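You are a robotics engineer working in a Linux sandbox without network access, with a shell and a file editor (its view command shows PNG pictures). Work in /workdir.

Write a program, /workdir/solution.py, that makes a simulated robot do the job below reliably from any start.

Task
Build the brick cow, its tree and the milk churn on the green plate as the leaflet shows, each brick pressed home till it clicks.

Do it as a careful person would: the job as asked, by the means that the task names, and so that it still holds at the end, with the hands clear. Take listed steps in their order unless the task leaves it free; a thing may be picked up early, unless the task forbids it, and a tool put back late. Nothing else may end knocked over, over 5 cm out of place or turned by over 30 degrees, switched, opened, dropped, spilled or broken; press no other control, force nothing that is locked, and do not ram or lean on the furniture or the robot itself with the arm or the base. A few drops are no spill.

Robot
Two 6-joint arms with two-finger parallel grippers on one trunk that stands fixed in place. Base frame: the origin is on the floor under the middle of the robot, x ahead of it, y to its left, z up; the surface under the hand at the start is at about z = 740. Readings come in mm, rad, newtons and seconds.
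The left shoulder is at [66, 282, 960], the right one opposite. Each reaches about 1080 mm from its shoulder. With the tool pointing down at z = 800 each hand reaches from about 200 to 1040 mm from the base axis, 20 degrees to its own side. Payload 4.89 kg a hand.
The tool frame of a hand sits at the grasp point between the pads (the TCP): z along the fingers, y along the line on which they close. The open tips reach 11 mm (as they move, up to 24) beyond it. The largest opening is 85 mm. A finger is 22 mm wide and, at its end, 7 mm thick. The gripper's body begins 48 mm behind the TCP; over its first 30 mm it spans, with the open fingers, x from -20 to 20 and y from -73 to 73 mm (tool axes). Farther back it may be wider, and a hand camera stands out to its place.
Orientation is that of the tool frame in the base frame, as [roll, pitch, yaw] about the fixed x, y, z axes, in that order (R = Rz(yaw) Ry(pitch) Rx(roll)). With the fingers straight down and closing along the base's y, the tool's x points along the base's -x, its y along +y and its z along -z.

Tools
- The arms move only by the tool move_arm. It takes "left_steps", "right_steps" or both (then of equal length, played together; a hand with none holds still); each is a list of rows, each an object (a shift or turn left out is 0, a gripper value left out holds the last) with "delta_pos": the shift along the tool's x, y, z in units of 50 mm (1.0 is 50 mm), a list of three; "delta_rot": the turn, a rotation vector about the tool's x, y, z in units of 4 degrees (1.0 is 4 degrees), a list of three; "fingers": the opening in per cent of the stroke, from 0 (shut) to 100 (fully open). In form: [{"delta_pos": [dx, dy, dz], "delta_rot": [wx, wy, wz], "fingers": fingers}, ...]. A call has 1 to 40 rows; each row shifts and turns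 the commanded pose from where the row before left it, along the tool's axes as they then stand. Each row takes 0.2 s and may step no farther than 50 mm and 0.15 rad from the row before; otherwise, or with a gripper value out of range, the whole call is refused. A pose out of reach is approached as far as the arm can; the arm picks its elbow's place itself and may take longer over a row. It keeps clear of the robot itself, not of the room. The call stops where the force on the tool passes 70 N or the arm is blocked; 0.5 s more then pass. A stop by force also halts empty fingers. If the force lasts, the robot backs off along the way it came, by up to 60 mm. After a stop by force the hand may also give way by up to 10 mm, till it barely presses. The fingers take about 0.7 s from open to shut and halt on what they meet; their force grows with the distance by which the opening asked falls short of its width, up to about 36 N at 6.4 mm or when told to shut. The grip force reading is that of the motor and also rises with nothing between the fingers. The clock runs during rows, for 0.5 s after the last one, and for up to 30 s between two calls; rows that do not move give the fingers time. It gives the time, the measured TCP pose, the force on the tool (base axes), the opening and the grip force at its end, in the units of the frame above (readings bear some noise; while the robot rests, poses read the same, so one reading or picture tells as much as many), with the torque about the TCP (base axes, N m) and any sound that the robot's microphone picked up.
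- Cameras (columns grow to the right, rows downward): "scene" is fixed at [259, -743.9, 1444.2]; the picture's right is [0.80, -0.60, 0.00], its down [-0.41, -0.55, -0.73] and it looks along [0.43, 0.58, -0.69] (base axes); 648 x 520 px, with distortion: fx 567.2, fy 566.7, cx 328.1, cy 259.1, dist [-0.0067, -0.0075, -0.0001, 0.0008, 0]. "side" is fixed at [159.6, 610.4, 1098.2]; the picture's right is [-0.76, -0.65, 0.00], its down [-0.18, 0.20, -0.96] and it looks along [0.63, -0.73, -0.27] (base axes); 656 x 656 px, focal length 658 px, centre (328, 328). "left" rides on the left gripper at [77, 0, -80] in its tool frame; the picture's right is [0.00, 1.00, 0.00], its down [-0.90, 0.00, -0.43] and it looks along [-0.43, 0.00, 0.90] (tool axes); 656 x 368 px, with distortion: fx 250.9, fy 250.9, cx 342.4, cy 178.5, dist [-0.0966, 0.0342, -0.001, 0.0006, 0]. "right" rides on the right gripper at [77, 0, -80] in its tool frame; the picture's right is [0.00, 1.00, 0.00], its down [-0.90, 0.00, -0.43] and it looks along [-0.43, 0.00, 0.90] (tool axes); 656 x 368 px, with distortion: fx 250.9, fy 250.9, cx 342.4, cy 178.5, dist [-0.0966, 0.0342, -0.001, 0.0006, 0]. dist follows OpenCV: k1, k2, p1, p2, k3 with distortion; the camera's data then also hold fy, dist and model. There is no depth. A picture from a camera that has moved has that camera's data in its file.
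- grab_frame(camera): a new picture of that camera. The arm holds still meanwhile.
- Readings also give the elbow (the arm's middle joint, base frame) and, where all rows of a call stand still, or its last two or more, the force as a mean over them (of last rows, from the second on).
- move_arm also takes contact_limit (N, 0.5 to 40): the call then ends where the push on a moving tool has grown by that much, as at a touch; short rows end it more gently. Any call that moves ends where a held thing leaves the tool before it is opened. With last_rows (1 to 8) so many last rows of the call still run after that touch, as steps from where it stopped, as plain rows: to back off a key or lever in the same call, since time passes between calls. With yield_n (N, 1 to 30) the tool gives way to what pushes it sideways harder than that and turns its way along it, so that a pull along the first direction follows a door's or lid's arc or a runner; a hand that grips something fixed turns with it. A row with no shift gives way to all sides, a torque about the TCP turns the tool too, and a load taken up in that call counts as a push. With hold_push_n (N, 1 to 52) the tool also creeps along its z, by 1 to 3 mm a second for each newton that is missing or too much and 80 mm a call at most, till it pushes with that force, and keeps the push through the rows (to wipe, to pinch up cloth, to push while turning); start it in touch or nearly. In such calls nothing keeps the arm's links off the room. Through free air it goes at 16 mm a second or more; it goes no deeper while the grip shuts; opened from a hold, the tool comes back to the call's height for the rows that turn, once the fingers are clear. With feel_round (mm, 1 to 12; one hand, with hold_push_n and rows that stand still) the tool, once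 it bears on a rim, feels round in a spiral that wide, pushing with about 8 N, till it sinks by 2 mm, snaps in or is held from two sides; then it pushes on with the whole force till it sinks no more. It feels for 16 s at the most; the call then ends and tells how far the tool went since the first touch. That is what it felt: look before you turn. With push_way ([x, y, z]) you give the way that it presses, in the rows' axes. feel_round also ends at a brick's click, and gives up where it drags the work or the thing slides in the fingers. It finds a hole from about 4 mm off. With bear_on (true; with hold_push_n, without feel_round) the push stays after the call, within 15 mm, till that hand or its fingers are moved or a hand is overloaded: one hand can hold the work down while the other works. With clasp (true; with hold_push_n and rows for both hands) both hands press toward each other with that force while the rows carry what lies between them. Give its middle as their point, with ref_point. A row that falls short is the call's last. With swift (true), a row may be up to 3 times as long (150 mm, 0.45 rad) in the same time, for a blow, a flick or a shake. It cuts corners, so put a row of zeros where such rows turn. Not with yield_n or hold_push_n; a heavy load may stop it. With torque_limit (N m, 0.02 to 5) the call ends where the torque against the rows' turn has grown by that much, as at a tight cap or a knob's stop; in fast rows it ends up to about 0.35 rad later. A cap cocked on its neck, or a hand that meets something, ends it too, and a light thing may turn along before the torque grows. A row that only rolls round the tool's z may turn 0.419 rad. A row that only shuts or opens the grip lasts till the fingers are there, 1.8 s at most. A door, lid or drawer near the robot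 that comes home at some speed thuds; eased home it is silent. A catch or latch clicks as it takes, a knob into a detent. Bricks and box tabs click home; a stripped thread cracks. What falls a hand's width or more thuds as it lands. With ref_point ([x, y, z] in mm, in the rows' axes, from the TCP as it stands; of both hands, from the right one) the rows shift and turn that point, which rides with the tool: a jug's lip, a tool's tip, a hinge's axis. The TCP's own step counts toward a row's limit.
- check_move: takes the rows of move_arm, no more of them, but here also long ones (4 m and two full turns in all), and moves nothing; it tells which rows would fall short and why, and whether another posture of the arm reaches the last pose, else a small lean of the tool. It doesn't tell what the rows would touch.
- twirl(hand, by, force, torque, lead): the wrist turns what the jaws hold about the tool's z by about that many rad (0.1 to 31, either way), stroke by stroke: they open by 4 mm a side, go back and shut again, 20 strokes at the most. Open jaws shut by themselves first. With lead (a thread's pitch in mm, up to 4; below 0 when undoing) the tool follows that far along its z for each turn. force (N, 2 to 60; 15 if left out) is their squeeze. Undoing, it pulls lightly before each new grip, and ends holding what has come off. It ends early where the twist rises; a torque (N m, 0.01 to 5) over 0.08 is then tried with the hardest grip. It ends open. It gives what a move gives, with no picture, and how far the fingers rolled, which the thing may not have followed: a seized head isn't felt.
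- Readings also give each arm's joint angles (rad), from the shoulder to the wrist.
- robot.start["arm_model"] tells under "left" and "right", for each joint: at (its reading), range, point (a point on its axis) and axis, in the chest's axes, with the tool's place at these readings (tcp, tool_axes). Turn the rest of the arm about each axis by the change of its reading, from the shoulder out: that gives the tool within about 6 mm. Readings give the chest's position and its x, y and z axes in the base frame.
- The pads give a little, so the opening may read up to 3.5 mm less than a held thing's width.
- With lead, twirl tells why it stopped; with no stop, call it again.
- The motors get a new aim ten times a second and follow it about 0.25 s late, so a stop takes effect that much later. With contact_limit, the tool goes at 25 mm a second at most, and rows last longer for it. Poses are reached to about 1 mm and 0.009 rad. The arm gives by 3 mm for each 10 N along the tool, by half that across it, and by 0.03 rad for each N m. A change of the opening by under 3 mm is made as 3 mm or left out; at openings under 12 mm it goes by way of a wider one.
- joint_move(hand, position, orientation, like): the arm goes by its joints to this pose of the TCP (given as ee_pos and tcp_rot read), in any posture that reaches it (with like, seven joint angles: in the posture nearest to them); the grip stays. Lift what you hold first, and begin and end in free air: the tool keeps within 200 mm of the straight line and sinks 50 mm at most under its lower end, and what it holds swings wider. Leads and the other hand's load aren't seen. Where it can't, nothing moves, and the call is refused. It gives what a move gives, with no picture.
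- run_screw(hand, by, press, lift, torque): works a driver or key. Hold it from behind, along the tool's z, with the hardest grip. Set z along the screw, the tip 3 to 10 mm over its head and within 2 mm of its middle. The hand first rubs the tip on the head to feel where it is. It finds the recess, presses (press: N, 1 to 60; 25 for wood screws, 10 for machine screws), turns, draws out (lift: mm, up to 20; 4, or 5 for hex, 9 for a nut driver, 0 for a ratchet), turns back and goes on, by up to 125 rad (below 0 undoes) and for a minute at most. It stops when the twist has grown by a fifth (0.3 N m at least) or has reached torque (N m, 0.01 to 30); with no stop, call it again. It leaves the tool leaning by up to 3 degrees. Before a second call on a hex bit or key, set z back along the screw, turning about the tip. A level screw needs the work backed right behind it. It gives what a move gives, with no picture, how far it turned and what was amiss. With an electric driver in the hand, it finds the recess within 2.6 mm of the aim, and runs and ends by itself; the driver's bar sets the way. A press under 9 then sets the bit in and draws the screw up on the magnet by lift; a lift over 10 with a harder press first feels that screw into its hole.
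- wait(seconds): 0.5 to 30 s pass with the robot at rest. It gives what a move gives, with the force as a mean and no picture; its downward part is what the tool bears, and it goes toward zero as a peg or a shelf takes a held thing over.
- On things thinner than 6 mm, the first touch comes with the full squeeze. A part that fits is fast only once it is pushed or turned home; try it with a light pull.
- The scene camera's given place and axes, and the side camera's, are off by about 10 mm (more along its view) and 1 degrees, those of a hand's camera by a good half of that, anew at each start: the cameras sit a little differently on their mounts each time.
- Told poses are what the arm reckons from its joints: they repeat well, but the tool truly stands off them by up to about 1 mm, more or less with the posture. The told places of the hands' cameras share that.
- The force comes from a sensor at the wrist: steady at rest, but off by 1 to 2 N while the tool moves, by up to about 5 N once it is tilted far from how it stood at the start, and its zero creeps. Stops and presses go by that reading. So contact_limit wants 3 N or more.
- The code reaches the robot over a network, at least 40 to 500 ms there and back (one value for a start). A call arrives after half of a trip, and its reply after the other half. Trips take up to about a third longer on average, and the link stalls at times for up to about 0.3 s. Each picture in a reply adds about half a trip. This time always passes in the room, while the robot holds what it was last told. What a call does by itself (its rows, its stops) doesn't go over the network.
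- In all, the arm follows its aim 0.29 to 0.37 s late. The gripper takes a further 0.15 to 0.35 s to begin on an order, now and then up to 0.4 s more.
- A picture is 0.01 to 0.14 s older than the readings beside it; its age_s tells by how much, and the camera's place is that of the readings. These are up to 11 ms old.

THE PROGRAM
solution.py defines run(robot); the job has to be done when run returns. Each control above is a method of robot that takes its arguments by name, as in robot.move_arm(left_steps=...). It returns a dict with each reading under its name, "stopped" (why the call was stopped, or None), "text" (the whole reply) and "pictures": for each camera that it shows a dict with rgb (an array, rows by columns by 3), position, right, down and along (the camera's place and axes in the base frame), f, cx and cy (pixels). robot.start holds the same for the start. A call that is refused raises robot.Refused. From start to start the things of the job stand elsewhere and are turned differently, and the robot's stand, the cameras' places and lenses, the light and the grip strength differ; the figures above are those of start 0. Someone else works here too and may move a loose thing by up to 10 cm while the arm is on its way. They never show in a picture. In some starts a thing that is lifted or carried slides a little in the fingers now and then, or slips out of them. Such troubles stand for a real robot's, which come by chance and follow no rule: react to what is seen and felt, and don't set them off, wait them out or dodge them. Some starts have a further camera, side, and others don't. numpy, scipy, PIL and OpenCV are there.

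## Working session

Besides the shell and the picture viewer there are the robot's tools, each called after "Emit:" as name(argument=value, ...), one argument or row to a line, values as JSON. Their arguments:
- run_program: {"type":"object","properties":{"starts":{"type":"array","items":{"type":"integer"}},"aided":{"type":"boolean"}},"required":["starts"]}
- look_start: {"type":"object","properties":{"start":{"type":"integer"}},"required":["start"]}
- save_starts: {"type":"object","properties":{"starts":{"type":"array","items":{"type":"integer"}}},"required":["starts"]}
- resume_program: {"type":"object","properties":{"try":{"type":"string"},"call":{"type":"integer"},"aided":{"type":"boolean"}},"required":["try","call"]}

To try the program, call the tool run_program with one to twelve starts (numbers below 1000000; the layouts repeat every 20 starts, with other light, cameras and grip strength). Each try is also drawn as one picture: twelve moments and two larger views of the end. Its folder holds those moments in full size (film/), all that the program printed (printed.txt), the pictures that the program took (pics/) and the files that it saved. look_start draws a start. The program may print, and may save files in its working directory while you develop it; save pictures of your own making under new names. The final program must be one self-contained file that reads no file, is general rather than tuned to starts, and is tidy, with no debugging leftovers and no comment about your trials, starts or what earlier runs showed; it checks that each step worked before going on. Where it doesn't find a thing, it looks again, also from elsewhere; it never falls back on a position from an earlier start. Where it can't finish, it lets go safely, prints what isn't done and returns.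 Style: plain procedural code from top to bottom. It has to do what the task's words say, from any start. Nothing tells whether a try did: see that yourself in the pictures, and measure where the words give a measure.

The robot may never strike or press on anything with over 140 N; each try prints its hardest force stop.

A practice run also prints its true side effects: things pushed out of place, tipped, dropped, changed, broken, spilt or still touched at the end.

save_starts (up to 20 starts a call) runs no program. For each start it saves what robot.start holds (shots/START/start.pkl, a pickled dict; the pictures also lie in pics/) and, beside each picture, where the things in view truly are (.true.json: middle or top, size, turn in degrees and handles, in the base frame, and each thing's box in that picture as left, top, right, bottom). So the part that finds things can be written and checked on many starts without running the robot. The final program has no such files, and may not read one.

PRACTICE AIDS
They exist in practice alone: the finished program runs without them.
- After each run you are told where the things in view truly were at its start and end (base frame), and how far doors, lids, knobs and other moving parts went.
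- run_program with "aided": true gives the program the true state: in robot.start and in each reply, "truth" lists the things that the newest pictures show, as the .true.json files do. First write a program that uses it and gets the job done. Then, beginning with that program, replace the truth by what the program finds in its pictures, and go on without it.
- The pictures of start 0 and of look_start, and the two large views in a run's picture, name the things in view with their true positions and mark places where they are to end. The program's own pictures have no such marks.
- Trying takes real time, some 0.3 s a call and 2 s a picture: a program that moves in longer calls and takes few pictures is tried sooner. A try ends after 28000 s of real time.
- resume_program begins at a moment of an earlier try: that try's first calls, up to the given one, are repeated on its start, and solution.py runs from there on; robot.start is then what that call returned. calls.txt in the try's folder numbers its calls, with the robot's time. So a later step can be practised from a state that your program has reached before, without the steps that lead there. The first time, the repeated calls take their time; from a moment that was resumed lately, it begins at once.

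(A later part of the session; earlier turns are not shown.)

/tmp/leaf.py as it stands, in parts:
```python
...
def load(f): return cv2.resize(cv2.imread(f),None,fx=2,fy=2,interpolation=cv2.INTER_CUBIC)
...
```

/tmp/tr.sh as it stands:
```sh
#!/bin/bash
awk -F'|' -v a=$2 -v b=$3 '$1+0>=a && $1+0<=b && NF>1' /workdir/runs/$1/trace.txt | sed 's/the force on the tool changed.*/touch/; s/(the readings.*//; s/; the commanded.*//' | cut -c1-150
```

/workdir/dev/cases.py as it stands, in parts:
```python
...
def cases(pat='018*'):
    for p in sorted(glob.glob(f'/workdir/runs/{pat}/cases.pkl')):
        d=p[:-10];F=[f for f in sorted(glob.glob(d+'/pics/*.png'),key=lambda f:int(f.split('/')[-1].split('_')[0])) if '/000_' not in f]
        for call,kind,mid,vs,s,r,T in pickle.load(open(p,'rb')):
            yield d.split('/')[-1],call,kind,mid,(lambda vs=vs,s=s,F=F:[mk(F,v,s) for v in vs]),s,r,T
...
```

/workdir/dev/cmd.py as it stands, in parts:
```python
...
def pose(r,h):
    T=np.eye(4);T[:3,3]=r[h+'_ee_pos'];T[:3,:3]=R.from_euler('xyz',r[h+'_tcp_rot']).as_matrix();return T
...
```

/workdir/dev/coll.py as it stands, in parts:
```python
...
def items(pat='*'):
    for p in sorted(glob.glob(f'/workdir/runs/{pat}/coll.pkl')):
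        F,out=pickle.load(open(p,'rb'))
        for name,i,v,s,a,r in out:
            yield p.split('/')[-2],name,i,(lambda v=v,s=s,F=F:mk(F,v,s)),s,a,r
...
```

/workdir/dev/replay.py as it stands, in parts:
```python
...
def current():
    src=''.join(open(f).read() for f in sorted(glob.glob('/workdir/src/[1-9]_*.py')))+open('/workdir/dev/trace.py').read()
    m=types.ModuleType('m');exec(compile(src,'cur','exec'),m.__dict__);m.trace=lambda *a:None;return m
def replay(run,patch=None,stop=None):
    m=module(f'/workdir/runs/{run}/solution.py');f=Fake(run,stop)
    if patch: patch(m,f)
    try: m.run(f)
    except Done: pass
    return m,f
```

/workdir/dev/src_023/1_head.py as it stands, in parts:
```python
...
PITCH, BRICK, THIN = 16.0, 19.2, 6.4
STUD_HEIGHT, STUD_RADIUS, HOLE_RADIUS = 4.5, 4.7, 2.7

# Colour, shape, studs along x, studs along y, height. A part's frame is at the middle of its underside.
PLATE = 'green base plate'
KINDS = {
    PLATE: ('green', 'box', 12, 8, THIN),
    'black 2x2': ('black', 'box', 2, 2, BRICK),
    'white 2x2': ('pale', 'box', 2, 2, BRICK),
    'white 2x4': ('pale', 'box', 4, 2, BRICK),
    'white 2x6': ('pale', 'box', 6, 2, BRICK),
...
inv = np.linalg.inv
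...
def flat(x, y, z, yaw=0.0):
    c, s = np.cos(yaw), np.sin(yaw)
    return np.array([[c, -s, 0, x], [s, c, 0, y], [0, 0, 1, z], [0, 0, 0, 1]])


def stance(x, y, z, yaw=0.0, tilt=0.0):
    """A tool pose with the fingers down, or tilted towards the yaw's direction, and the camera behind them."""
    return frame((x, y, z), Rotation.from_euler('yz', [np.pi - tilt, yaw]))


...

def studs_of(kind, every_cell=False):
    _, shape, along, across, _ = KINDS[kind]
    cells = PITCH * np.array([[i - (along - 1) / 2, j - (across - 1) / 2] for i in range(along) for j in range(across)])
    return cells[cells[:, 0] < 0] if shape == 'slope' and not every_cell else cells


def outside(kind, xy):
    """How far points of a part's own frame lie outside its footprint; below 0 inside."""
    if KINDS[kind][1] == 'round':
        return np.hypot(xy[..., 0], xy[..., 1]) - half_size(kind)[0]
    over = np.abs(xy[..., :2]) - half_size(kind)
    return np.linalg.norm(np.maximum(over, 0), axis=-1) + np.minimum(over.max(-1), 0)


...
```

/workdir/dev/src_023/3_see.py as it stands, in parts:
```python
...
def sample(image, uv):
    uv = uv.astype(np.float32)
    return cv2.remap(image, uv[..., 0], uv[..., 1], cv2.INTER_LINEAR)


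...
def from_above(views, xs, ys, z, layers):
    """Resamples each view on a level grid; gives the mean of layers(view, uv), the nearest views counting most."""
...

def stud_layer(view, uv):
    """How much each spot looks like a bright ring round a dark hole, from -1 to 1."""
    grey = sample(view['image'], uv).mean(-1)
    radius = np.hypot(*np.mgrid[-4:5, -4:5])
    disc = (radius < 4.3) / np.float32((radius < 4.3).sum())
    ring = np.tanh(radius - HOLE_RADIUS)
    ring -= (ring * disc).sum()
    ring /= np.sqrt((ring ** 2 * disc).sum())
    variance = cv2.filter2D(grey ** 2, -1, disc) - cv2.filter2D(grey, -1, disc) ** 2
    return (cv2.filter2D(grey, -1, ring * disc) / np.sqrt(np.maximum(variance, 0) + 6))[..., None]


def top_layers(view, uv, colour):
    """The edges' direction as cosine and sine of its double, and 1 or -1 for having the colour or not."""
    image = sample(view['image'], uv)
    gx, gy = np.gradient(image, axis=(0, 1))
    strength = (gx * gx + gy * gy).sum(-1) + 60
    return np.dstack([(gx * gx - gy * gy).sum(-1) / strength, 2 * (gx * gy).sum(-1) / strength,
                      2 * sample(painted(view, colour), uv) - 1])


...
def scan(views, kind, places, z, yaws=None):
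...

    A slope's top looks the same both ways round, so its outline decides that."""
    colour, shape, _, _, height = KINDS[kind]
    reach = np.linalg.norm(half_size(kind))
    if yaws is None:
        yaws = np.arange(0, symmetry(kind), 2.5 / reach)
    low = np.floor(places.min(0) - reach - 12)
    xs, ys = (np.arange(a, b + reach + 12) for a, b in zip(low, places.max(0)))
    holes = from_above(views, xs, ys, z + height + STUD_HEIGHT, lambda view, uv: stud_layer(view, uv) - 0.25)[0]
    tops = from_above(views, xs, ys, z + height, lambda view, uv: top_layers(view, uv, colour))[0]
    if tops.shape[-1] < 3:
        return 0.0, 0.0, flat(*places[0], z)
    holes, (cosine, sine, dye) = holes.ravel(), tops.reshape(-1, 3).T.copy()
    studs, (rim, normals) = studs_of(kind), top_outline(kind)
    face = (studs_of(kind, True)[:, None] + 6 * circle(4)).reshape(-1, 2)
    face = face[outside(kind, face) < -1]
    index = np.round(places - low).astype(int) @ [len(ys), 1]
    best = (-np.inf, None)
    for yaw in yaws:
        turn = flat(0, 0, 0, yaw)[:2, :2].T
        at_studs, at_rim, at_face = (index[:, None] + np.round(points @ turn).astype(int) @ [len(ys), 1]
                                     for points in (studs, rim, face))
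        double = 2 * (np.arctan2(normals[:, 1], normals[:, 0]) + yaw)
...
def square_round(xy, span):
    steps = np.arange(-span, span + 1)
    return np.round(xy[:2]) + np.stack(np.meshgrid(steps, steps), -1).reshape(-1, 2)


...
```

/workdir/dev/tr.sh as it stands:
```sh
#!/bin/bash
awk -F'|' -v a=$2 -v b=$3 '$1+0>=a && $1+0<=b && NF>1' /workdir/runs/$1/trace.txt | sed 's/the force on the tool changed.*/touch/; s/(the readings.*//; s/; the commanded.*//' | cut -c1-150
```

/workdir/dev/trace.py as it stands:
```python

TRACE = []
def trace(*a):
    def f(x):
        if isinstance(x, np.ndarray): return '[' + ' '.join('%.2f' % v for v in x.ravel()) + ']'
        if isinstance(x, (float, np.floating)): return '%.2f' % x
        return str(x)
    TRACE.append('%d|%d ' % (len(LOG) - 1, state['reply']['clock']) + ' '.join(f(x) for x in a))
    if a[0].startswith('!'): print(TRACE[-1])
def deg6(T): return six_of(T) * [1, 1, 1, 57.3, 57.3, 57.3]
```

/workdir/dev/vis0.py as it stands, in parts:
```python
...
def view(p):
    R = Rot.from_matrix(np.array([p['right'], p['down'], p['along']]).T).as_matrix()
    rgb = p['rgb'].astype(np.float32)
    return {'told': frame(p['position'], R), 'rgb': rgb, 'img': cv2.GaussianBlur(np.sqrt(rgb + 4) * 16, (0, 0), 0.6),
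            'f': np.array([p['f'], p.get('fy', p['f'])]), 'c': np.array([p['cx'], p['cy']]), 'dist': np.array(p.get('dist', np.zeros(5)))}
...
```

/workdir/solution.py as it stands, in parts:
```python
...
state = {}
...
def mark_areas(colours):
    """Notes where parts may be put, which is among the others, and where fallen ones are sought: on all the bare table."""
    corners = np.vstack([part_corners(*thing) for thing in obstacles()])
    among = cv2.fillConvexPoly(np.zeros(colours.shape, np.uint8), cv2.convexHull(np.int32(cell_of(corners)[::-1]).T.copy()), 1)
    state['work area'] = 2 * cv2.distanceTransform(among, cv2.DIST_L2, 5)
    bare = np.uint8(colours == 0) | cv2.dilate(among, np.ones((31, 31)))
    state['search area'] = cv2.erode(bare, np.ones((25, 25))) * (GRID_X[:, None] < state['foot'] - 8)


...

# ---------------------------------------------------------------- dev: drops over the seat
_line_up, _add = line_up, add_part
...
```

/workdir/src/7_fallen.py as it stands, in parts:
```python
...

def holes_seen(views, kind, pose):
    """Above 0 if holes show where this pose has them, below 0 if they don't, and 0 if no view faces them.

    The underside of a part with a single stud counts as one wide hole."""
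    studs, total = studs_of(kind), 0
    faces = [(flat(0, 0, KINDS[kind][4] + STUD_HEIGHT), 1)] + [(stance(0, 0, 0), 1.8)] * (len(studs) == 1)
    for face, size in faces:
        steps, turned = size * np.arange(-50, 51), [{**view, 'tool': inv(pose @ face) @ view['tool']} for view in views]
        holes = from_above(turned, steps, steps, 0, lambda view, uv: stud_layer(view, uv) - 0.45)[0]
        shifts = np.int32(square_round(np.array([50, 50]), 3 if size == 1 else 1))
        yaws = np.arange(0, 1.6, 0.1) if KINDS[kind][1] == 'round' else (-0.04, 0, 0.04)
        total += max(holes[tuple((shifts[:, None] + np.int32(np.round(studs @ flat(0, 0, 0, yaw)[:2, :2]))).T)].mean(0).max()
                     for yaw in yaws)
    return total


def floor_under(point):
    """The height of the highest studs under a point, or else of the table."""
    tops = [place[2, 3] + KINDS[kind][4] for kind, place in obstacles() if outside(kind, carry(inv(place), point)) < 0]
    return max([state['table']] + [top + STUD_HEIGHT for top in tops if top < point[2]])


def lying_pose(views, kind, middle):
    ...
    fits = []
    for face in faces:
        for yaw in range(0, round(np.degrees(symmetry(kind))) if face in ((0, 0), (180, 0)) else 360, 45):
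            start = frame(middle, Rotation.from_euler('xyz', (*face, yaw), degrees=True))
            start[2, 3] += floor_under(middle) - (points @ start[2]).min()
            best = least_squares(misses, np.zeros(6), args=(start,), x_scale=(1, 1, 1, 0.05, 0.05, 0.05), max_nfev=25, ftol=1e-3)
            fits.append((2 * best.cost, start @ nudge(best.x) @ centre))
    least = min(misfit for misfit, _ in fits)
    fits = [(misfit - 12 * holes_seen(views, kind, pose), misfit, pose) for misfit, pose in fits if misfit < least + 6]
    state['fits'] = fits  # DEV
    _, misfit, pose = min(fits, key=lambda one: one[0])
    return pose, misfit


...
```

```bash
cd /workdir && cat > /tmp/pp.py <<'E'
import sys,pickle;sys.path.insert(0,'/workdir/dev')
from replay import *
from scipy.spatial.transform import Rotation as R
for run,calls in (('024_start71',(522,537)),('024_start77',(538,552)),('024_start76',(506,520)),('024_start78',(655,670)),('024_start73',(912,926,737,752,803))):
    L=pickle.load(open(f'/workdir/runs/{run}/log.pkl','rb'))
    for c in calls:
        n,k,r=L[c]; h='left' if 'left_steps' in k else 'right'
        M=R.from_euler('xyz',r[h+'_tcp_rot']).as_matrix()
        print(run,c,n,h,np.round(r[h+'_ee_pos'],1),'z',np.round(M[:,2],2),'x',np.round(M[:,0],2),'tq',np.round(r[h+'_torque'],2),np.round(r[h+'_wrist_force'],1))
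E
python3 /tmp/pp.py; dev/tr.sh 024_start73 723 830 | grep -v rim | cut -c1-110
```

```text
024_start71 522 move_arm right [631.1  16.6 795.9] z [ 0.02 -0.19 -0.98] x [-0.05  0.98 -0.19] tq [ 0.14 -0.05  0.01] [-0.3  2.5  8.6]
024_start71 537 move_arm right [629.6  13.3 796. ] z [ 0.01 -0.2  -0.98] x [-0.06  0.98 -0.2 ] tq [-0.07  0.05  0.01] [-1.9 -1.3  8.9]
024_start77 538 move_arm right [ 471.2 -117.7  795.3] z [ 0.2  -0.01 -0.98] x [-0.98  0.09 -0.2 ] tq [0.06 0.12 0.02] [-2.7  0.1  8.5]
024_start77 552 move_arm right [ 473.6 -118.9  795.5] z [ 0.2  -0.02 -0.98] x [-0.98  0.08 -0.2 ] tq [-0.07  0.1  -0.01] [-1.6 -1.   9.4]
024_start76 506 move_arm left [ 596.3 -246.8  795.6] z [ 0.    0.2  -0.98] x [-0.03  0.98  0.2 ] tq [-0.17 -0.06 -0.01] [ 1.  -1.1  6.1]
024_start76 520 move_arm left [ 594.6 -243.2  796.4] z [-0.01  0.2  -0.98] x [-0.03  0.98  0.2 ] tq [-0.04  0.04  0.01] [ 0.   0.7 -0.2]
024_start78 655 move_arm right [ 665.6 -247.7  797.4] z [-0.    0.2  -0.98] x [ 0.04 -0.98 -0.2 ] tq [-0.04 -0.14 -0.04] [-0.4 -2.   8.1]
024_start78 670 move_arm right [ 664.  -244.1  796.1] z [-0.01  0.2  -0.98] x [ 0.03 -0.98 -0.2 ] tq [ 0.04 -0.08 -0.03] [-2.1 -0.3  7.7]
024_start73 912 move_arm right [ 647.9 -162.3  795.9] z [ 0.19 -0.03 -0.98] x [-0.97  0.14 -0.2 ] tq [-0.34  0.05 -0.07] [-3.3  2.   8.3]
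024_start73 926 move_arm right [ 649.2 -162.4  795.9] z [ 0.2  -0.03 -0.98] x [-0.97  0.13 -0.21] tq [-0.23 -0.02 -0.05] [-1.1  1.4  3.5]
024_start73 737 move_arm right [ 722.9 -186.3  912.1] z [ 0.  0. -1.] x [-0.99  0.14 -0.  ] tq [-0.18 -0.01  0.01] [-2.4  1.1  8.4]
024_start73 752 move_arm right [ 723.  -187.6  909.3] z [-0.  0. -1.] x [-0.99  0.14  0.  ] tq [-0.2  -0.08 -0.01] [-1.5  0.9  3.3]
024_start73 803 move_arm right [ 722.6 -187.5  909.4] z [-0.01 -0.   -1.  ] x [-0.99  0.14  0.01] tq [-0.23 -0.1   0.03] [-0.9  1.7  1.2]
723|1226 !FAULT drop from 7.00 shift 0 pink slope
728|1234 !dropped pink slope
730|1236 sight pink slope scan 0.46 fit 1.00 moved [-1.27 0.21 0.09 0.16]
730|1236 !landed [-1.27 0.25 3.59 -0.60 0.09 0.16]
730|1236 !no click pink slope
733|1240 plate [-0.44 -0.05 -0.03 -0.01 -0.02 -0.04] fit 0.90
736|1245  press 6.00 h 3.32 F 5.20 side [0.49 0.22] xy [-0.26 -0.30]
737|1246  press 8.00 h 3.12 F 7.70 side [1.61 0.91] xy [-0.25 -0.40]
738|1247  press 10.00 h 2.82 F 11.60 side [3.71 -0.27] xy [-0.38 -0.22]
739|1249  press 12.00 h 0.32 F 12.40 side [4.01 -0.22] xy [-0.51 -0.06]
740|1250  press 14.00 h 0.42 F 14.30 side [4.90 0.64] xy [-1.27 -0.37]
741|1251  press 16.00 h 0.32 F 18.30 side [3.98 1.56] xy [-1.26 -0.47]
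742|1253  press 18.00 h 0.22 F 22.30 side [5.81 0.85] xy [-1.37 -0.39]
743|1254  press 20.00 h 0.12 F 26.30 side [5.59 2.47] xy [-1.34 -0.59]
745|1257 !no click pink slope
748|1259 plate [0.49 1.21 -0.23 0.05 -0.09 0.10] fit 0.91
751|1264  press 6.00 h 1.24 F -0.30 side [-0.11 0.08] xy [-0.14 -0.02]
752|1266  press 8.00 h 0.14 F 2.30 side [0.53 0.60] xy [-0.92 -0.24]
753|1267  press 10.00 h 0.04 F 6.10 side [1.05 0.62] xy [-0.91 -0.34]
754|1268  press 12.00 h -0.06 F 10.30 side [1.89 1.28] xy [-0.91 -0.34]
755|1270  press 14.00 h -0.16 F 14.50 side [2.67 1.64] xy [-1.39 -0.51]
756|1271  press 16.00 h -0.26 F 18.40 side [3.54 2.01] xy [-1.39 -0.51]
757|1273  press 18.00 h -0.16 F 22.60 side [4.61 2.50] xy [-1.64 -0.85]
758|1274  press 20.00 h -0.16 F 26.70 side [5.50 2.77] xy [-1.64 -0.85]
759|1275  press 22.00 h -0.26 F 30.60 side [6.16 3.21] xy [-1.73 -0.96]
760|1276  press 24.00 h -0.26 F 32.60 side [6.44 3.47] xy [-1.83 -0.98]
761|1278  press 26.00 h -0.36 F 36.80 side [7.12 3.82] xy [-1.91 -1.09]
762|1279 reply pop None
766|1283 plate [-0.43 0.14 0.31 -0.03 0.34 0.05] fit 0.89
769|1288  press 6.00 h 0.87 F 0.20 side [0.21 -0.07] xy [-0.12 -0.26]
770|1290 reply click None
770|1290  press 8.00 h 0.47 F 2.70 side [0.40 -0.02] xy [-0.10 -0.36]
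771|1291  press 10.00 h 0.37 F 6.40 side [0.28 0.11] xy [-0.40 -0.40]
772|1292  press 12.00 h 0.27 F 9.80 side [-0.04 -0.50] xy [-0.44 -0.11]
773|1294  press 14.00 h -0.03 F 14.10 side [-0.38 -0.30] xy [-1.01 -0.39]
774|1295  press 16.00 h -0.03 F 18.20 side [0.70 -0.10] xy [-1.01 -0.39]
775|1296  press 18.00 h -0.13 F 22.20 side [1.58 0.06] xy [-1.11 -0.40]
776|1298  press 20.00 h -0.13 F 25.70 side [1.97 0.15] xy [-1.11 -0.40]
777|1299  press 22.00 h -0.13 F 30.00 side [3.06 0.96] xy [-1.11 -0.40]
778|1301  press 24.00 h -0.23 F 31.80 side [3.38 0.82] xy [-1.19 -0.52]
780|1303 !firm up {'click': 13, 'pop': 1} 1
783|1306 plate [0.27 -0.63 0.12 -0.10 -0.09 -0.12] fit 0.88
786|1311  press 6.00 h 0.91 F 0.00 side [0.31 -0.06] xy [0.09 0.04]
787|1313  press 8.00 h -0.29 F 1.90 side [0.13 0.54] xy [0.57 -0.51]
788|1314  press 10.00 h -0.39 F 4.40 side [0.72 0.65] xy [0.57 -0.51]
789|1315  press 12.00 h -0.39 F 8.10 side [1.51 0.79] xy [0.47 -0.53]
790|1317  press 14.00 h -0.49 F 11.90 side [2.32 1.45] xy [0.47 -0.53]
791|1318  press 16.00 h -0.49 F 16.00 side [2.91 1.57] xy [0.37 -0.54]
792|1319  press 18.00 h -0.59 F 19.50 side [3.87 1.94] xy [0.28 -0.66]
793|1321  press 20.00 h -0.59 F 23.30 side [4.97 2.02] xy [0.19 -0.67]
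794|1322  press 22.00 h -0.49 F 27.30 side [5.95 2.20] xy [-0.18 -0.92]
795|1323  press 24.00 h -0.59 F 31.10 side [6.50 2.61] xy [-0.37 -1.05]
797|1326 !firm up {'click': 13, 'pop': 1} 1
797|1326 !no click pink slope
800|1329 plate [-0.12 0.43 -1.01 0.09 -0.27 0.07] fit 0.92
803|1334  press 6.00 h 0.82 F 0.40 side [0.00 0.00] xy [-0.11 -0.26]
804|1336  press 8.00 h 0.72 F 4.00 side [1.40 0.94] xy [-0.68 -0.55]
805|1337  press 10.00 h 0.62 F 8.20 side [2.90 -0.93] xy [-0.71 -0.35]
806|1338  press 12.00 h 0.72 F 12.60 side [4.15 0.40] xy [-1.38 -0.54]
807|1340  press 14.00 h 0.52 F 16.40 side [4.73 0.02] xy [-1.50 -0.46]
808|1341  press 16.00 h 0.52 F 20.40 side [4.46 2.04] xy [-1.47 -0.66]
809|1342  press 18.00 h 0.42 F 24.20 side [6.75 0.98] xy [-1.58 -0.58]
810|1344  press 20.00 h 0.42 F 26.40 side [6.07 2.32] xy [-1.57 -0.67]
811|1345  press 22.00 h 0.32 F 30.40 side [8.12 1.54] xy [-1.78 -0.60]
812|1346  press 24.00 h 0.22 F 34.40 side [7.81 3.15] xy [-1.75 -0.80]
814|1349 PLAN 13 yellow round right direct 0.60 at [517.00 -249.00] grasp [0.00 0.00 -60.00] tilt 0.00
816|1353 sight yellow round scan 0.88 fit 0.80 moved [0.87 -0.10 -0.27 0.00]
820|1359 gripped 15.60 33.10 off [0.43 0.21 0.17 0.22 0.03 -0.10] seen [0.27 0.00 -0.00] 0.86 free [-0.06 0.75
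823|1366 held dx -0.06 [0.04 -0.00] 1.00 free [-0.33 0.64 0.07]
823|1366 plate [-0.14 -0.09 0.61 0.01 0.17 0.02] fit 0.87
823|1366 seat [0.10 0.20 0.02]
825|1370 !FAULT drop from 20.00 shift 0 yellow round
830|1377 !dropped yellow round
```

```bash
cd /workdir && dev/tr.sh 024_start73 250 503 | grep -v 'rim\|press' | cut -c1-170 | tail -52
```

```text
289|472 !voted brown 2x3 [688.00 -118.00 743.83] 3.15
301|496 !lying brown 2x3 [688.00 -122.00 743.83] 7.97 misfit 20.26 centre [684.85 -128.47 756.31] up [-0.00 0.17 0.99] x [-0.39 0.91 -0.15]
301|496 !righting left width 47.80 approach [0.06 -0.14 -0.99] release [-0.00 -0.00 -1.00] up [0.06 0.02 1.00] at [679.32 -50.29 740.82]
305|512 reached [0.13 0.06 0.17 -0.18 0.32 -0.17]
306|514 pinched 48.30
309|521 reply None stopped in row 13 (left hand): touch
309|521 set down [0.22 -0.01 -2.23 -0.09 -0.11 0.13] [0.00 0.60 1.60]
325|546 !plate found [723.00 -220.00 739.83 0.00 0.00 173.00]
337|560 stock 1 13 of 13 []
337|560 PLAN 7 brown 2x3 right direct 0.79 at [678.00 -53.00] grasp [-8.00 0.00 180.01] tilt 0.00
339|564 sight brown 2x3 scan 0.38 fit 0.59 moved [2.99 -0.52 0.20 -1.16]
339|564 !search [678.00 -53.00]
351|580 stock 0 13 of 13 []
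351|580 !voted brown 2x3 [688.00 -50.00 743.83] 3.33
363|603 !lying brown 2x3 [688.00 -58.00 743.83] 7.88 misfit 15.26 centre [679.58 -51.90 753.44] up [-0.01 -0.01 1.00] x [-0.39 0.92 0.00]
363|603 PLAN 7 brown 2x3 right direct 0.79 at [677.00 -52.00] grasp [-8.00 0.00 180.01] tilt 0.00
365|607 sight brown 2x3 scan 0.39 fit 0.58 moved [1.65 -0.90 0.06 -1.04]
365|607 !search [677.00 -52.00]
377|623 stock 0 13 of 13 []
377|623 !voted brown 2x3 [688.00 -54.00 743.83] 3.32
389|646 !lying brown 2x3 [688.00 -58.00 743.83] 7.92 misfit 14.93 centre [679.65 -51.91 753.55] up [-0.01 0.00 1.00] x [-0.40 0.91 -0.01]
389|646 PLAN 7 brown 2x3 right direct 0.85 at [677.00 -52.00] grasp [8.00 0.00 0.00] tilt 0.00
391|654 sight brown 2x3 scan 0.39 fit 0.60 moved [0.04 -1.02 1.08 -1.32]
391|654 !search [677.00 -52.00]
403|671 stock 0 13 of 13 []
403|671 !voted brown 2x3 [688.00 -50.00 743.83] 3.32
415|694 !lying brown 2x3 [680.00 -42.00 743.83] 7.85 misfit 14.13 centre [679.78 -52.10 753.63] up [0.01 -0.03 1.00] x [-0.40 0.92 0.03]
415|694 PLAN 7 brown 2x3 right direct 0.85 at [678.00 -52.00] grasp [8.00 0.00 0.00] tilt 0.00
417|703 sight brown 2x3 scan 0.40 fit 0.58 moved [0.58 0.14 1.12 -1.19]
417|703 !search [678.00 -52.00]
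429|719 stock 0 13 of 13 []
429|719 !voted brown 2x3 [688.00 -54.00 743.83] 3.25
441|743 !lying brown 2x3 [688.00 -58.00 743.83] 7.78 misfit 14.52 centre [679.69 -52.05 753.29] up [-0.01 -0.01 1.00] x [-0.40 0.92 0.00]
441|743 PLAN 7 brown 2x3 right direct 2.62 at [677.00 -52.00] grasp [-8.00 0.00 180.01] tilt -15.00
443|748 sight brown 2x3 scan 0.52 fit 0.65 moved [-0.51 -1.00 0.87 -0.89]
443|748 !search [677.00 -52.00]
456|765 stock 0 13 of 13 []
456|765 !voted brown 2x3 [688.00 -54.00 743.83] 3.32
468|788 !lying brown 2x3 [688.00 -58.00 743.83] 7.93 misfit 14.62 centre [679.59 -51.91 753.41] up [-0.00 -0.01 1.00] x [-0.40 0.92 0.01]
468|788 PLAN 7 brown 2x3 right direct 2.62 at [677.00 -52.00] grasp [-8.00 0.00 180.01] tilt -15.00
470|793 sight brown 2x3 scan 0.49 fit 0.55 moved [-0.37 -0.78 0.78 -1.15]
474|800 gripped 31.50 33.00 off [0.64 0.20 0.69 -0.07 -0.13 -0.07] seen [1.50 0.06 0.04] 0.53 free [0.71 2.22 -0.16]
477|806 held dx -0.16 [-0.04 -0.02] 0.41 free [-1.06 0.55 7.45]
477|806 plate [0.24 0.51 0.13 0.21 0.03 -0.58] fit 0.94
477|806 seat [-0.14 -0.32 -0.02]
480|811 hover [-0.00 -0.00 6.58 -0.26 -0.06 -0.12] 0.03 0.20
487|822 !no click brown 2x3
490|825 plate [-0.51 -0.54 0.47 0.20 -0.12 -0.14] fit 0.79
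500|840 !no click from above brown 2x3
500|840 PLAN 7 brown 2x3 right direct 1.15 at [735.68 -188.93] grasp [-8.00 0.00 180.01] tilt 0.00
502|842 sight brown 2x3 scan 0.34 fit 0.30 moved [1.55 2.00 0.19 -1.23]
502|842 !search [735.68 -188.93]
```

```bash
cd /workdir && dev/tr.sh 024_start73 255 289 | grep -v 'rim\|press' | cut -c1-170; cat > /tmp/np.py <<'E'
import sys;sys.path.insert(0,'/workdir/dev')
from replay import *
import copy
out=[]
def patch(m,f):
    src=open('/workdir/runs/024_start73/solution.py').read()
    exec(src[src.index('# ---------------------------------------------------------------- dev: drops'):],m.__dict__)
    old=m.lying_pose
    def lying_pose(views,kind,middle):
        r=old(views,kind,middle)
        print(f.i,[(round(a,1),round(b,1),np.round(p[:3,2],2).tolist()) for a,b,p in sorted(m.state['fits'],key=lambda o:o[0])][:6])
        out.append((f.i,views,kind,middle,copy.deepcopy({k:m.state.get(k) for k in ('plate','built','mount','table','loose','foot','search area','work area','busy','wood')})))
        return r
    m.lying_pose=lying_pose
m,f=replay('024_start73',patch,stop=392)
pickle.dump(out,open('/tmp/ly73.pkl','wb'))
E
python3 /tmp/np.py 2>&1 | tail -30; cat dev/crop.py
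```

```text
257|427 reply click None
259|430 PLAN 7 brown 2x3 right direct 0.58 at [575.00 -178.00] grasp [8.00 0.00 0.00] tilt 0.00
261|432 sight brown 2x3 scan 0.81 fit 0.98 moved [-0.07 1.14 -0.14 2.39]
265|439 gripped 31.50 32.00 off [-0.11 0.33 0.28 -0.14 0.00 0.31] seen [0.21 0.07 -0.11] 0.85 free [0.38 0.00 -0.51]
268|445 held dx -0.09 [-0.06 0.02] 0.75 free [0.45 -0.24 -0.30]
268|445 plate [-0.26 -0.14 -0.47 0.00 0.06 0.00] fit 0.94
268|445 seat [0.12 0.12 0.02]
270|449 !FAULT drop from 10.50 shift 0 brown 2x3
275|457 !dropped brown 2x3
277|458 sight brown 2x3 scan 0.00 fit 0.41 moved [17.06 5.62 0.13 -7.77]
277|458 !search [739.40 -188.20]
289|472 stock 1 12 of 13 ['brown 2x3']
289|472 !voted brown 2x3 [688.00 -118.00 743.83] 3.15
301 [(np.float64(20.4), np.float64(20.3), [-0.0, 0.17, 0.99]), (np.float64(20.4), np.float64(20.3), [-0.0, 0.18, 0.98]), (np.float64(21.9), np.float64(21.9), [-0.01, -0.17, -0.99]), (np.float64(21.9), np.float64(21.9), [0.0, -0.16, -0.99]), (np.float64(28.3), np.float64(26.0), [-0.89, -0.46, -0.03]), (np.float64(28.4), np.float64(26.0), [-0.89, -0.46, -0.03])]
363 [(np.float64(14.8), np.float64(15.3), [-0.01, -0.01, 1.0]), (np.float64(14.8), np.float64(15.3), [-0.01, -0.01, 1.0]), (np.float64(16.8), np.float64(16.8), [0.0, 0.02, -1.0]), (np.float64(17.0), np.float64(17.0), [-0.05, -0.01, -1.0])]
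389 [(np.float64(14.4), np.float64(14.9), [-0.01, 0.0, 1.0]), (np.float64(14.6), np.float64(15.0), [0.01, 0.02, 1.0]), (np.float64(16.4), np.float64(16.4), [0.0, 0.01, -1.0]), (np.float64(16.5), np.float64(16.5), [-0.04, -0.01, -1.0])]
import sys,pickle,glob,cv2,numpy as np
def pic(run,call):
    L=pickle.load(open(f'/workdir/runs/{run}/log.pkl','rb'))
    F=[f for f in sorted(glob.glob(f'/workdir/runs/{run}/pics/*.png'),key=lambda f:int(f.split('/')[-1].split('_')[0])) if '/000_' not in f]
    G=[i for i,l in enumerate(L) if l[0]=='grab_frame']
    k=max(j for j,g in enumerate(G) if g<=call)
    return cv2.imread(F[k])
if __name__=='__main__':
    x0,y0,x1,y1,z,cols=map(float,sys.argv[1].split(','));ims=[]
    for a in sys.argv[2:]:
        if ':' in a: run,a=a.split(':')
        im=cv2.resize(pic(run,int(a))[int(y0):int(y1),int(x0):int(x1)],None,fx=z,fy=z,interpolation=cv2.INTER_CUBIC)
        cv2.putText(im,a,(3,14),0,0.5,(255,0,255),1);ims.append(im)
    cols=int(cols)
    while len(ims)%cols: ims.append(0*ims[0])
    cv2.imwrite('/tmp/crop.png',np.vstack([np.hstack(ims[i:i+cols]) for i in range(0,len(ims),cols)]))
```

```bash
cd /workdir && python3 dev/crop.py 230,30,460,230,1.7,4 024_start73:353 355 357 359 361 363 365 470
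```

```text
(no output)
```

View /tmp/crop.png

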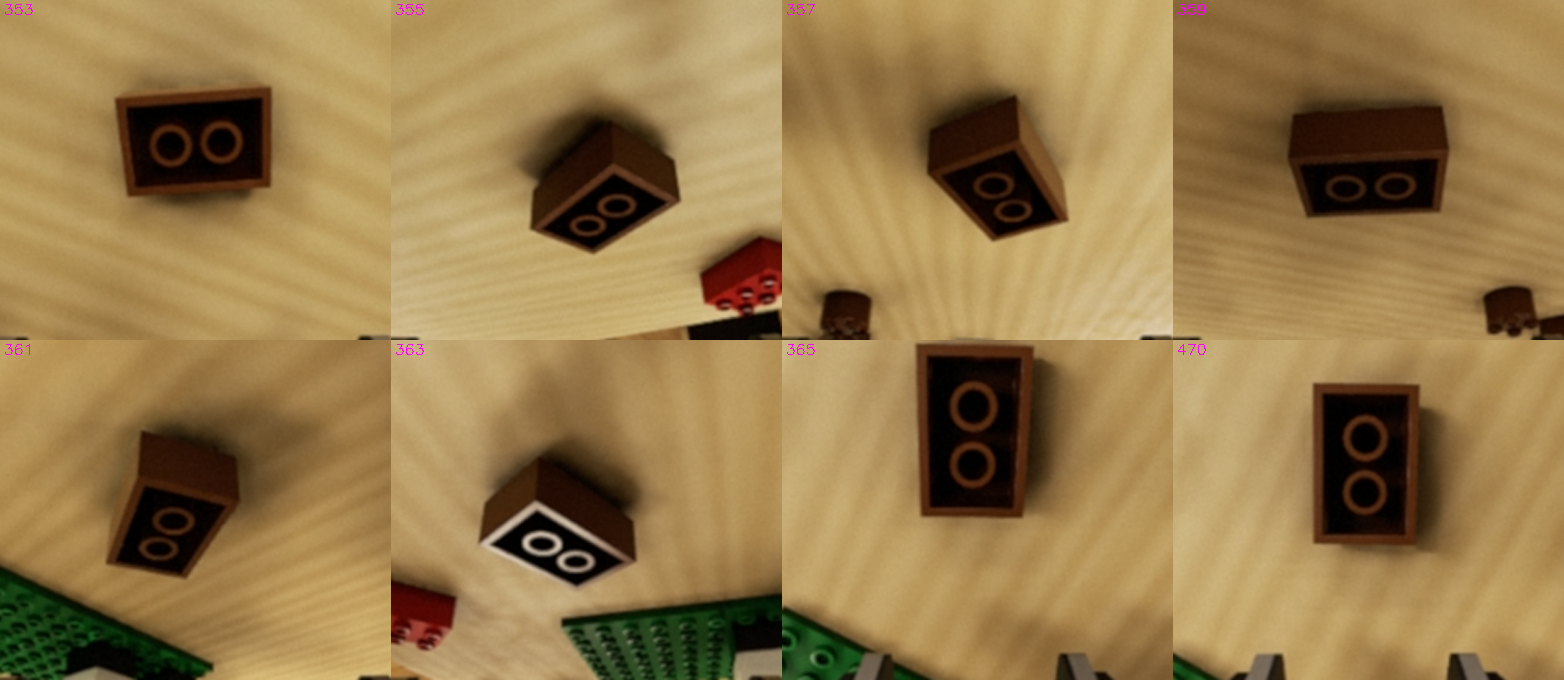

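```bash
cd /workdir && python3 - <<'E'
p='src/1_head.py'; s=open(p).read()
s=s.replace('''STUD_HEIGHT, STUD_RADIUS, HOLE_RADIUS = 4.5, 4.7, 2.7
''','''STUD_HEIGHT, STUD_RADIUS, HOLE_RADIUS = 4.5, 4.7, 2.7

# Bright rings by their inner and outer radius and how far out they are compared: a stud's top,
# a tube on a part's underside, and the underside of a part with a single stud.
STUD_RING, TUBE_RING, FOOT_RING = (HOLE_RADIUS, np.inf, 4.3), (5.2, 6.6, 8.4), (4.9, np.inf, 7.7)
''')
s=s.replace('''def outside(kind, xy):''','''def tubes_of(kind):
    """The middles of the rings on a part's underside."""
    along, across = (max(count - 1, 1) for count in KINDS[kind][2:4])
    return lattice(along, across)


def outside(kind, xy):''')
s=s.replace('''def studs_of(kind, every_cell=False):
    _, shape, along, across, _ = KINDS[kind]
    cells = PITCH * np.array([[i - (along - 1) / 2, j - (across - 1) / 2] for i in range(along) for j in range(across)])
    return cells[cells[:, 0] < 0] if shape == 'slope' and not every_cell else cells


def tubes_of(kind):
    """The middles of the rings on a part's underside."""
    along, across = (max(count - 1, 1) for count in KINDS[kind][2:4])
    return lattice(along, across)
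''','''def lattice(along, across):
    return PITCH * np.array([[i - (along - 1) / 2, j - (across - 1) / 2] for i in range(along) for j in range(across)])


def studs_of(kind):
    cells = lattice(*KINDS[kind][2:4])
    return cells[cells[:, 0] < 0] if KINDS[kind][1] == 'slope' else cells
''')
open(p,'w').write(s)
p='src/3_see.py'; s=open(p).read()
a=s.index('def stud_layer'); b=s.index('def top_layers')
s=s[:a]+'''def ring_layer(view, uv, inner, outer, reach):
    """How much each spot looks like the middle of a bright ring round a dark hole, from -1 to 1."""
    grey, half = sample(view['image'], uv).mean(-1), int(reach)
    radius = np.hypot(*np.mgrid[-half:half + 1, -half:half + 1])
    disc = (radius < reach) / np.float32((radius < reach).sum())
    ring = np.tanh(radius - inner) - np.tanh(radius - outer)
    ring -= (ring * disc).sum()
    ring /= np.sqrt((ring ** 2 * disc).sum())
    variance = cv2.filter2D(grey ** 2, -1, disc) - cv2.filter2D(grey, -1, disc) ** 2
    return (cv2.filter2D(grey, -1, ring * disc) / np.sqrt(np.maximum(variance, 0) + 6))[..., None]


'''+s[b:]
s=s.replace("lambda view, uv: stud_layer(view, uv) - 0.25)","lambda view, uv: ring_layer(view, uv, *STUD_RING) - 0.25)")
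s=s.replace("face = (studs_of(kind, True)[:, None]","face = (lattice(*KINDS[kind][2:4])[:, None]")
open(p,'w').write(s)
p='src/7_fallen.py'; s=open(p).read()
a=s.index('def holes_seen'); b=s.index('def floor_under')
s=s[:a]+'''def rings_seen(views, kind, pose):
    """For a part's top and for its underside: above 0 if rings show where this pose has them, below 0 if not, 0 if no view faces it."""
    _, shape, along, across, height = KINDS[kind]
    below = (lattice(along - 1, across - 1), TUBE_RING) if along > 1 else (studs_of(kind), FOOT_RING)
    steps, shifts = np.arange(-60, 61), np.int32(square_round(np.array([60, 60]), 3))
    yaws, scores = np.arange(0, 1.6, 0.1) if shape == 'round' else (-0.04, 0, 0.04), []
    for face, spots, ring in ((flat(0, 0, height + STUD_HEIGHT), studs_of(kind), STUD_RING), (stance(0, 0, 0), *below)):
        turned = [{**view, 'tool': inv(pose @ face) @ view['tool']} for view in views]
        rings = from_above(turned, steps, steps, 0, lambda view, uv: ring_layer(view, uv, *ring) - 0.45)[0]
        places = [shifts[:, None] + np.int32(np.round(spots @ flat(0, 0, 0, yaw)[:2, :2])) for yaw in yaws]
        scores.append(max(rings[tuple(place.T)].mean(0).max() for place in places))
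    return np.array(scores).ravel()


'''+s[b:]
s=s.replace("12 * holes_seen(views, kind, pose)","12 * rings_seen(views, kind, pose).sum()")
open(p,'w').write(s)
E
grep -n "holes_seen\|stud_layer\|studs_of(.*True" src/*.py
cat > /tmp/rings.py <<'E'
import sys,time;sys.path.insert(0,'/workdir/dev')
from cases import *
from multiprocessing import Pool
from scipy.spatial.transform import Rotation as R
C=list(cases('01[89]*'))
def one(i):
    run,call,kind,mid,mkv,s,r,T=C[i]
    if r[0] is None or not T or np.linalg.norm(mid-T['centre'])>25: return None
    if kind.split()[0] not in T['name']: return None
    views=mkv(); pose=r[0]; flip=pose@m.stance(0,0,m.KINDS[kind][4]+4.5)
    if pose[2,2]<flip[2,2]: pose,flip=flip,pose
    return '%3d %-16s %s:%d fitted-up %.2f  up %s  down %s'%(T['tilt'],kind,run[2:].replace('start',''),call,r[0][2,2],np.round(m.rings_seen(views,kind,pose),2),np.round(m.rings_seen(views,kind,flip),2))
with Pool(2) as P:
    for o in sorted(filter(None,P.map(one,range(len(C))))): print(o)
for call,views,kind,mid,s in pickle.load(open('/tmp/ly73.pkl','rb')):
    m.state.update(s); m.state['rays']={}; p,mis=m.lying_pose(views,kind,mid); print(call,np.round(p[:3,2],2),mis,m.rings_seen(views,kind,p),m.rings_seen(views,kind,p@m.stance(0,0,23.7)))
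E
python3 /tmp/rings.py
```

```text
src/6_act.py:28:    upright = holes_seen([view], kind, pose) > holes_seen([view], kind, pose @ stance(0, 0, KINDS[kind][4] + STUD_HEIGHT))
  0 pink slope       8_3:506 fitted-up 1.00  up [0.13 0.  ]  down [ 0.   -0.41]
  0 pink slope       8_3:530 fitted-up 1.00  up [0.18 0.  ]  down [ 0.   -0.42]
  0 pink slope       8_3:554 fitted-up 1.00  up [0.14 0.  ]  down [ 0.   -0.41]
  0 pink slope       8_3:578 fitted-up 1.00  up [0.16 0.  ]  down [ 0.   -0.42]
  0 pink slope       8_3:602 fitted-up 1.00  up [0.17 0.  ]  down [ 0.   -0.42]
  0 pink slope       8_3:626 fitted-up 1.00  up [0.18 0.  ]  down [ 0.   -0.43]
  0 pink slope       8_3:650 fitted-up 1.00  up [0.2 0. ]  down [ 0.   -0.43]
  0 pink slope       8_3:674 fitted-up 1.00  up [0.14 0.  ]  down [ 0.   -0.43]
  0 pink slope       9_6:419 fitted-up 1.00  up [0.46 0.  ]  down [ 0.   -0.29]
  0 white 2x4 plate  9_11:508 fitted-up -1.00  up [-0.27  0.  ]  down [ 0.  -0.4]
  0 white 2x4 plate  9_11:539 fitted-up -0.99  up [-0.15  0.  ]  down [ 0.   -0.37]
  0 white 2x6        9_1:407 fitted-up 1.00  up [0.41 0.  ]  down [ 0.   -0.36]
  0 white 2x6        9_6:182 fitted-up 1.00  up [0.42 0.  ]  down [ 0.   -0.37]
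  0 yellow round     8_3:376 fitted-up 1.00  up [0.42 0.  ]  down [ 0.   -0.06]
  0 yellow round     9_5:550 fitted-up 1.00  up [-0.05  0.  ]  down [ 0.   -0.45]
  0 yellow round     9_5:614 fitted-up 1.00  up [0.25 0.  ]  down [ 0.  -0.3]
  0 yellow round     9_6:580 fitted-up 1.00  up [0.33 0.  ]  down [ 0.   -0.45]
  0 yellow round     9_9:735 fitted-up 1.00  up [0.46 0.  ]  down [0.  0.1]
  2 white 2x4        9_14:354 fitted-up 1.00  up [0.51 0.  ]  down [ 0.   -0.34]
  3 white 2x4        9_14:395 fitted-up -0.03  up [-0.18  0.  ]  down [ 0.07 -0.4 ]
 13 brown 2x4        8_2:521 fitted-up 0.95  up [0.2 0. ]  down [ 0.   -0.28]
 13 brown 2x4        8_2:631 fitted-up 0.95  up [0.25 0.  ]  down [ 0.   -0.28]
 13 white 2x4        8_8:293 fitted-up 0.99  up [0.37 0.  ]  down [ 0.   -0.38]
 19 pink slope       9_5:440 fitted-up 0.92  up [0.26 0.  ]  down [ 0.   -0.15]
 73 yellow round     8_12:354 fitted-up 0.17  up [-0.28  0.  ]  down [ 0.   -0.55]
 90 brown 2x4        9_11:780 fitted-up -0.03  up [-0.04 -0.26]  down [0.38 0.34]
 90 brown 2x4        9_6:524 fitted-up 0.06  up [ 0.38 -0.02]  down [-0.23 -0.18]
 90 brown 2x4        9_9:422 fitted-up 0.00  up [0.21 0.42]  down [-0.08 -0.25]
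 90 brown 2x4        9_9:479 fitted-up -0.01  up [-0.06 -0.3 ]  down [0.36 0.37]
 90 pink slope       9_4:784 fitted-up -0.01  up [ 0.03 -0.21]  down [0.46 0.36]
 90 white 2x2        9_1:236 fitted-up -0.04  up [-0.01 -0.21]  down [0.34 0.28]
 90 white 2x4        9_14:605 fitted-up -0.99  up [-0.35  0.  ]  down [ 0.   -0.41]
 90 yellow round     8_12:388 fitted-up 0.11  up [0.27 0.  ]  down [0.   0.45]
 90 yellow round     8_3:317 fitted-up 0.02  up [0.47 0.47]  down [0.14 0.18]
 90 yellow round     8_3:436 fitted-up -0.05  up [0.26 0.02]  down [0.48 0.28]
 90 yellow round     8_8:662 fitted-up 0.00  up [0.   0.42]  down [0.13 0.  ]
 90 yellow round     8_8:697 fitted-up 0.03  up [0.46 0.39]  down [0.21 0.28]
 90 yellow round     8_8:806 fitted-up -0.02  up [0.27 0.  ]  down [0.   0.41]
 90 yellow round     9_4:423 fitted-up 0.04  up [0.49 0.45]  down [0.19 0.28]
 90 yellow round     9_9:792 fitted-up 0.18  up [0.36 0.  ]  down [0.   0.16]
 90 yellow round     9_9:827 fitted-up 0.10  up [0.46 0.  ]  down [0.   0.16]
 97 brown round      9_14:575 fitted-up 0.15  up [-0.11 -0.23]  down [-0.09 -0.37]
 97 brown round      9_14:855 fitted-up 0.20  up [-0.13 -0.25]  down [-0.04 -0.34]
 98 white 2x4        9_14:435 fitted-up -0.12  up [-0.41  0.  ]  down [ 0.   -0.33]
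 98 white 2x4        9_14:499 fitted-up -0.94  up [-0.32  0.  ]  down [ 0.  -0.4]
 98 white 2x4        9_14:563 fitted-up -0.10  up [-0.35  0.  ]  down [ 0.   -0.38]
 98 white 2x4        9_14:639 fitted-up -0.06  up [-0.36  0.  ]  down [ 0.   -0.34]
 98 white 2x4        9_14:715 fitted-up -0.97  up [-0.32  0.  ]  down [ 0.  -0.4]
 98 white 2x4        9_14:779 fitted-up -0.97  up [-0.31  0.  ]  down [ 0.   -0.41]
 98 white 2x4        9_14:843 fitted-up -0.11  up [-0.32  0.  ]  down [ 0.   -0.29]
 98 white 2x4        9_14:885 fitted-up -0.99  up [-0.36  0.  ]  down [ 0.   -0.39]
 99 yellow round     9_4:389 fitted-up -0.12  up [0.22 0.  ]  down [0.   0.48]
140 pink slope       9_13:309 fitted-up -0.74  up [-0.03  0.  ]  down [0.   0.39]
140 pink slope       9_13:343 fitted-up -0.74  up [-0.01  0.  ]  down [0.   0.33]
140 pink slope       9_1:316 fitted-up -0.74  up [0.06 0.  ]  down [0.   0.36]
142 pink slope       8_2:465 fitted-up -0.75  up [-0.08  0.  ]  down [0.   0.08]
157 yellow round     9_1:494 fitted-up -0.93  up [0.16 0.  ]  down [0.   0.29]
157 yellow round     9_1:521 fitted-up -0.92  up [0.29 0.  ]  down [0.   0.43]
157 yellow round     9_1:597 fitted-up -0.91  up [0.29 0.  ]  down [0.  0.4]
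176 white 2x2        9_1:202 fitted-up -1.00  up [0.03 0.  ]  down [0.  0.3]
180 brown 2x2        9_1:372 fitted-up 1.00  up [-0.02  0.  ]  down [0.   0.11]
180 white 2x4 plate  9_11:573 fitted-up -1.00  up [-0.18  0.  ]  down [0.   0.27]
180 white 2x4 plate  9_6:638 fitted-up -1.00  up [-0.12  0.  ]  down [0.   0.26]
180 white 2x4 plate  9_6:665 fitted-up -1.00  up [-0.1  0. ]  down [0.   0.29]
301 [-0.01 -0.17 -0.99] 21.85337171569278 [0.         0.21059704] [-0.02868388  0.        ]
363 [-0.05 -0.01 -1.  ] 16.970644099437138 [0.        0.2578342] [-0.00219294  0.        ]
389 [-0.04 -0.01 -1.  ] 16.534994870047967 [0.         0.23927072] [0.00535776 0.        ]
```

```bash
cd /workdir && cat dev/refit.py; cat > /tmp/sr.py <<'E'
import sys,glob,pickle,numpy as np;sys.path.insert(0,'/workdir/dev')
from replay import current
m=current()
def fat(v): return {**v,'image':v['image'].astype(np.float32),'seen':v['seen'].astype(np.float32)}
import collections
D=collections.defaultdict(list)
for f in sorted(glob.glob('/tmp/stocks_021*.pkl')):
    for e in pickle.load(open(f,'rb')):
        if e['what']=='sight' and e['ok']:
            m.state.update(e['state']); v=fat(e['views'][0]); k=e['part']['kind']; p=e['pose']
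            D[k].append((m.rings_seen([v],k,p)[0], m.rings_seen([v],k,p@m.stance(0,0,m.KINDS[k][4]+4.5))[1]))
for k,a in D.items():
    a=np.array(a); print('%-16s n %2d top min %.2f med %.2f  below max %.2f med %.2f  diff min %.2f'%(k,len(a),a[:,0].min(),np.median(a[:,0]),a[:,1].max(),np.median(a[:,1]),(a[:,0]-a[:,1]).min()))
E
python3 /tmp/sr.py
```

```text
import sys,time;sys.path.insert(0,'/workdir/dev')
from cases import *
from multiprocessing import Pool
pat=sys.argv[1];only=sys.argv[2] if len(sys.argv)>2 else ''
C=[c for c in cases(pat) if only in c[2]]
def one(i):
    run,call,kind,mid,mkv,s,r,T=C[i]
    views=mkv();v,mid2=m.best_voted(views,kind,(mid-20,mid+20))
    p,mis=m.lying_pose(views,kind,mid2)
    out='%s:%d %s v%.1f mis %.1f'%(run[4:].replace('start',''),call,kind,v,mis)
    if p is not None:
        c=m.carry(p,np.array([0,0,m.KINDS[kind][4]/2+2.25]));tilt=round(np.degrees(np.arccos(p[2,2])))
        out+=' tilt %d'%tilt
        if T and np.linalg.norm(c-T['centre'])<15: out+=' T %d err %s'%(T['tilt'],np.round(c-T['centre'],1))
        f=sorted(m.state['fits'],key=lambda x:x[0]);alt=[x for x in f if x[2][:3,2]@p[:3,2]<0.7]
        out+=' holes %.2f up %s'%((f[0][1]-f[0][0])/8,np.round(p[:3,2],1))
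        if alt: out+=' alt dm %.1f holes %.2f'%(alt[0][1]-mis,(alt[0][1]-alt[0][0])/8)
    im=strip(views,kind,mid2,p);cv2.putText(im,f'{run[9:]}:{call}',(2,12),0,0.45,(255,0,255),1);cv2.imwrite(f'/tmp/case_{run[9:]}_{call}.png',im)
    return out
with Pool(2) as P:
    for o in P.imap(one,range(len(C))): print(o)
black 2x2        n 27 top min 0.18 med 0.30  below max -0.19 med -0.26  diff min 0.45
white 2x2        n 43 top min 0.47 med 0.50  below max -0.27 med -0.32  diff min 0.75
white 2x6        n 13 top min 0.47 med 0.50  below max -0.29 med -0.33  diff min 0.78
brown 2x2        n 14 top min 0.43 med 0.45  below max -0.21 med -0.26  diff min 0.66
brown 2x3        n 13 top min 0.37 med 0.43  below max -0.22 med -0.26  diff min 0.60
red 2x3          n 15 top min 0.38 med 0.41  below max -0.24 med -0.27  diff min 0.64
white 2x4 plate  n 15 top min 0.48 med 0.50  below max -0.29 med -0.33  diff min 0.80
white 2x4        n 17 top min 0.45 med 0.51  below max -0.26 med -0.30  diff min 0.76
brown 2x4        n 14 top min 0.41 med 0.45  below max -0.24 med -0.27  diff min 0.65
pink slope       n 12 top min 0.49 med 0.51  below max -0.23 med -0.30  diff min 0.74
yellow round     n 25 top min 0.47 med 0.50  below max 0.17 med 0.12  diff min 0.32
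brown round      n 28 top min 0.40 med 0.47  below max -0.18 med -0.25  diff min 0.60
grey round       n 14 top min 0.46 med 0.51  below max -0.18 med -0.28  diff min 0.69
lime 4x4 plate   n 15 top min 0.48 med 0.51  below max -0.24 med -0.28  diff min 0.76
lime 2x2         n 13 top min 0.50 med 0.51  below max -0.23 med -0.27  diff min 0.74
```

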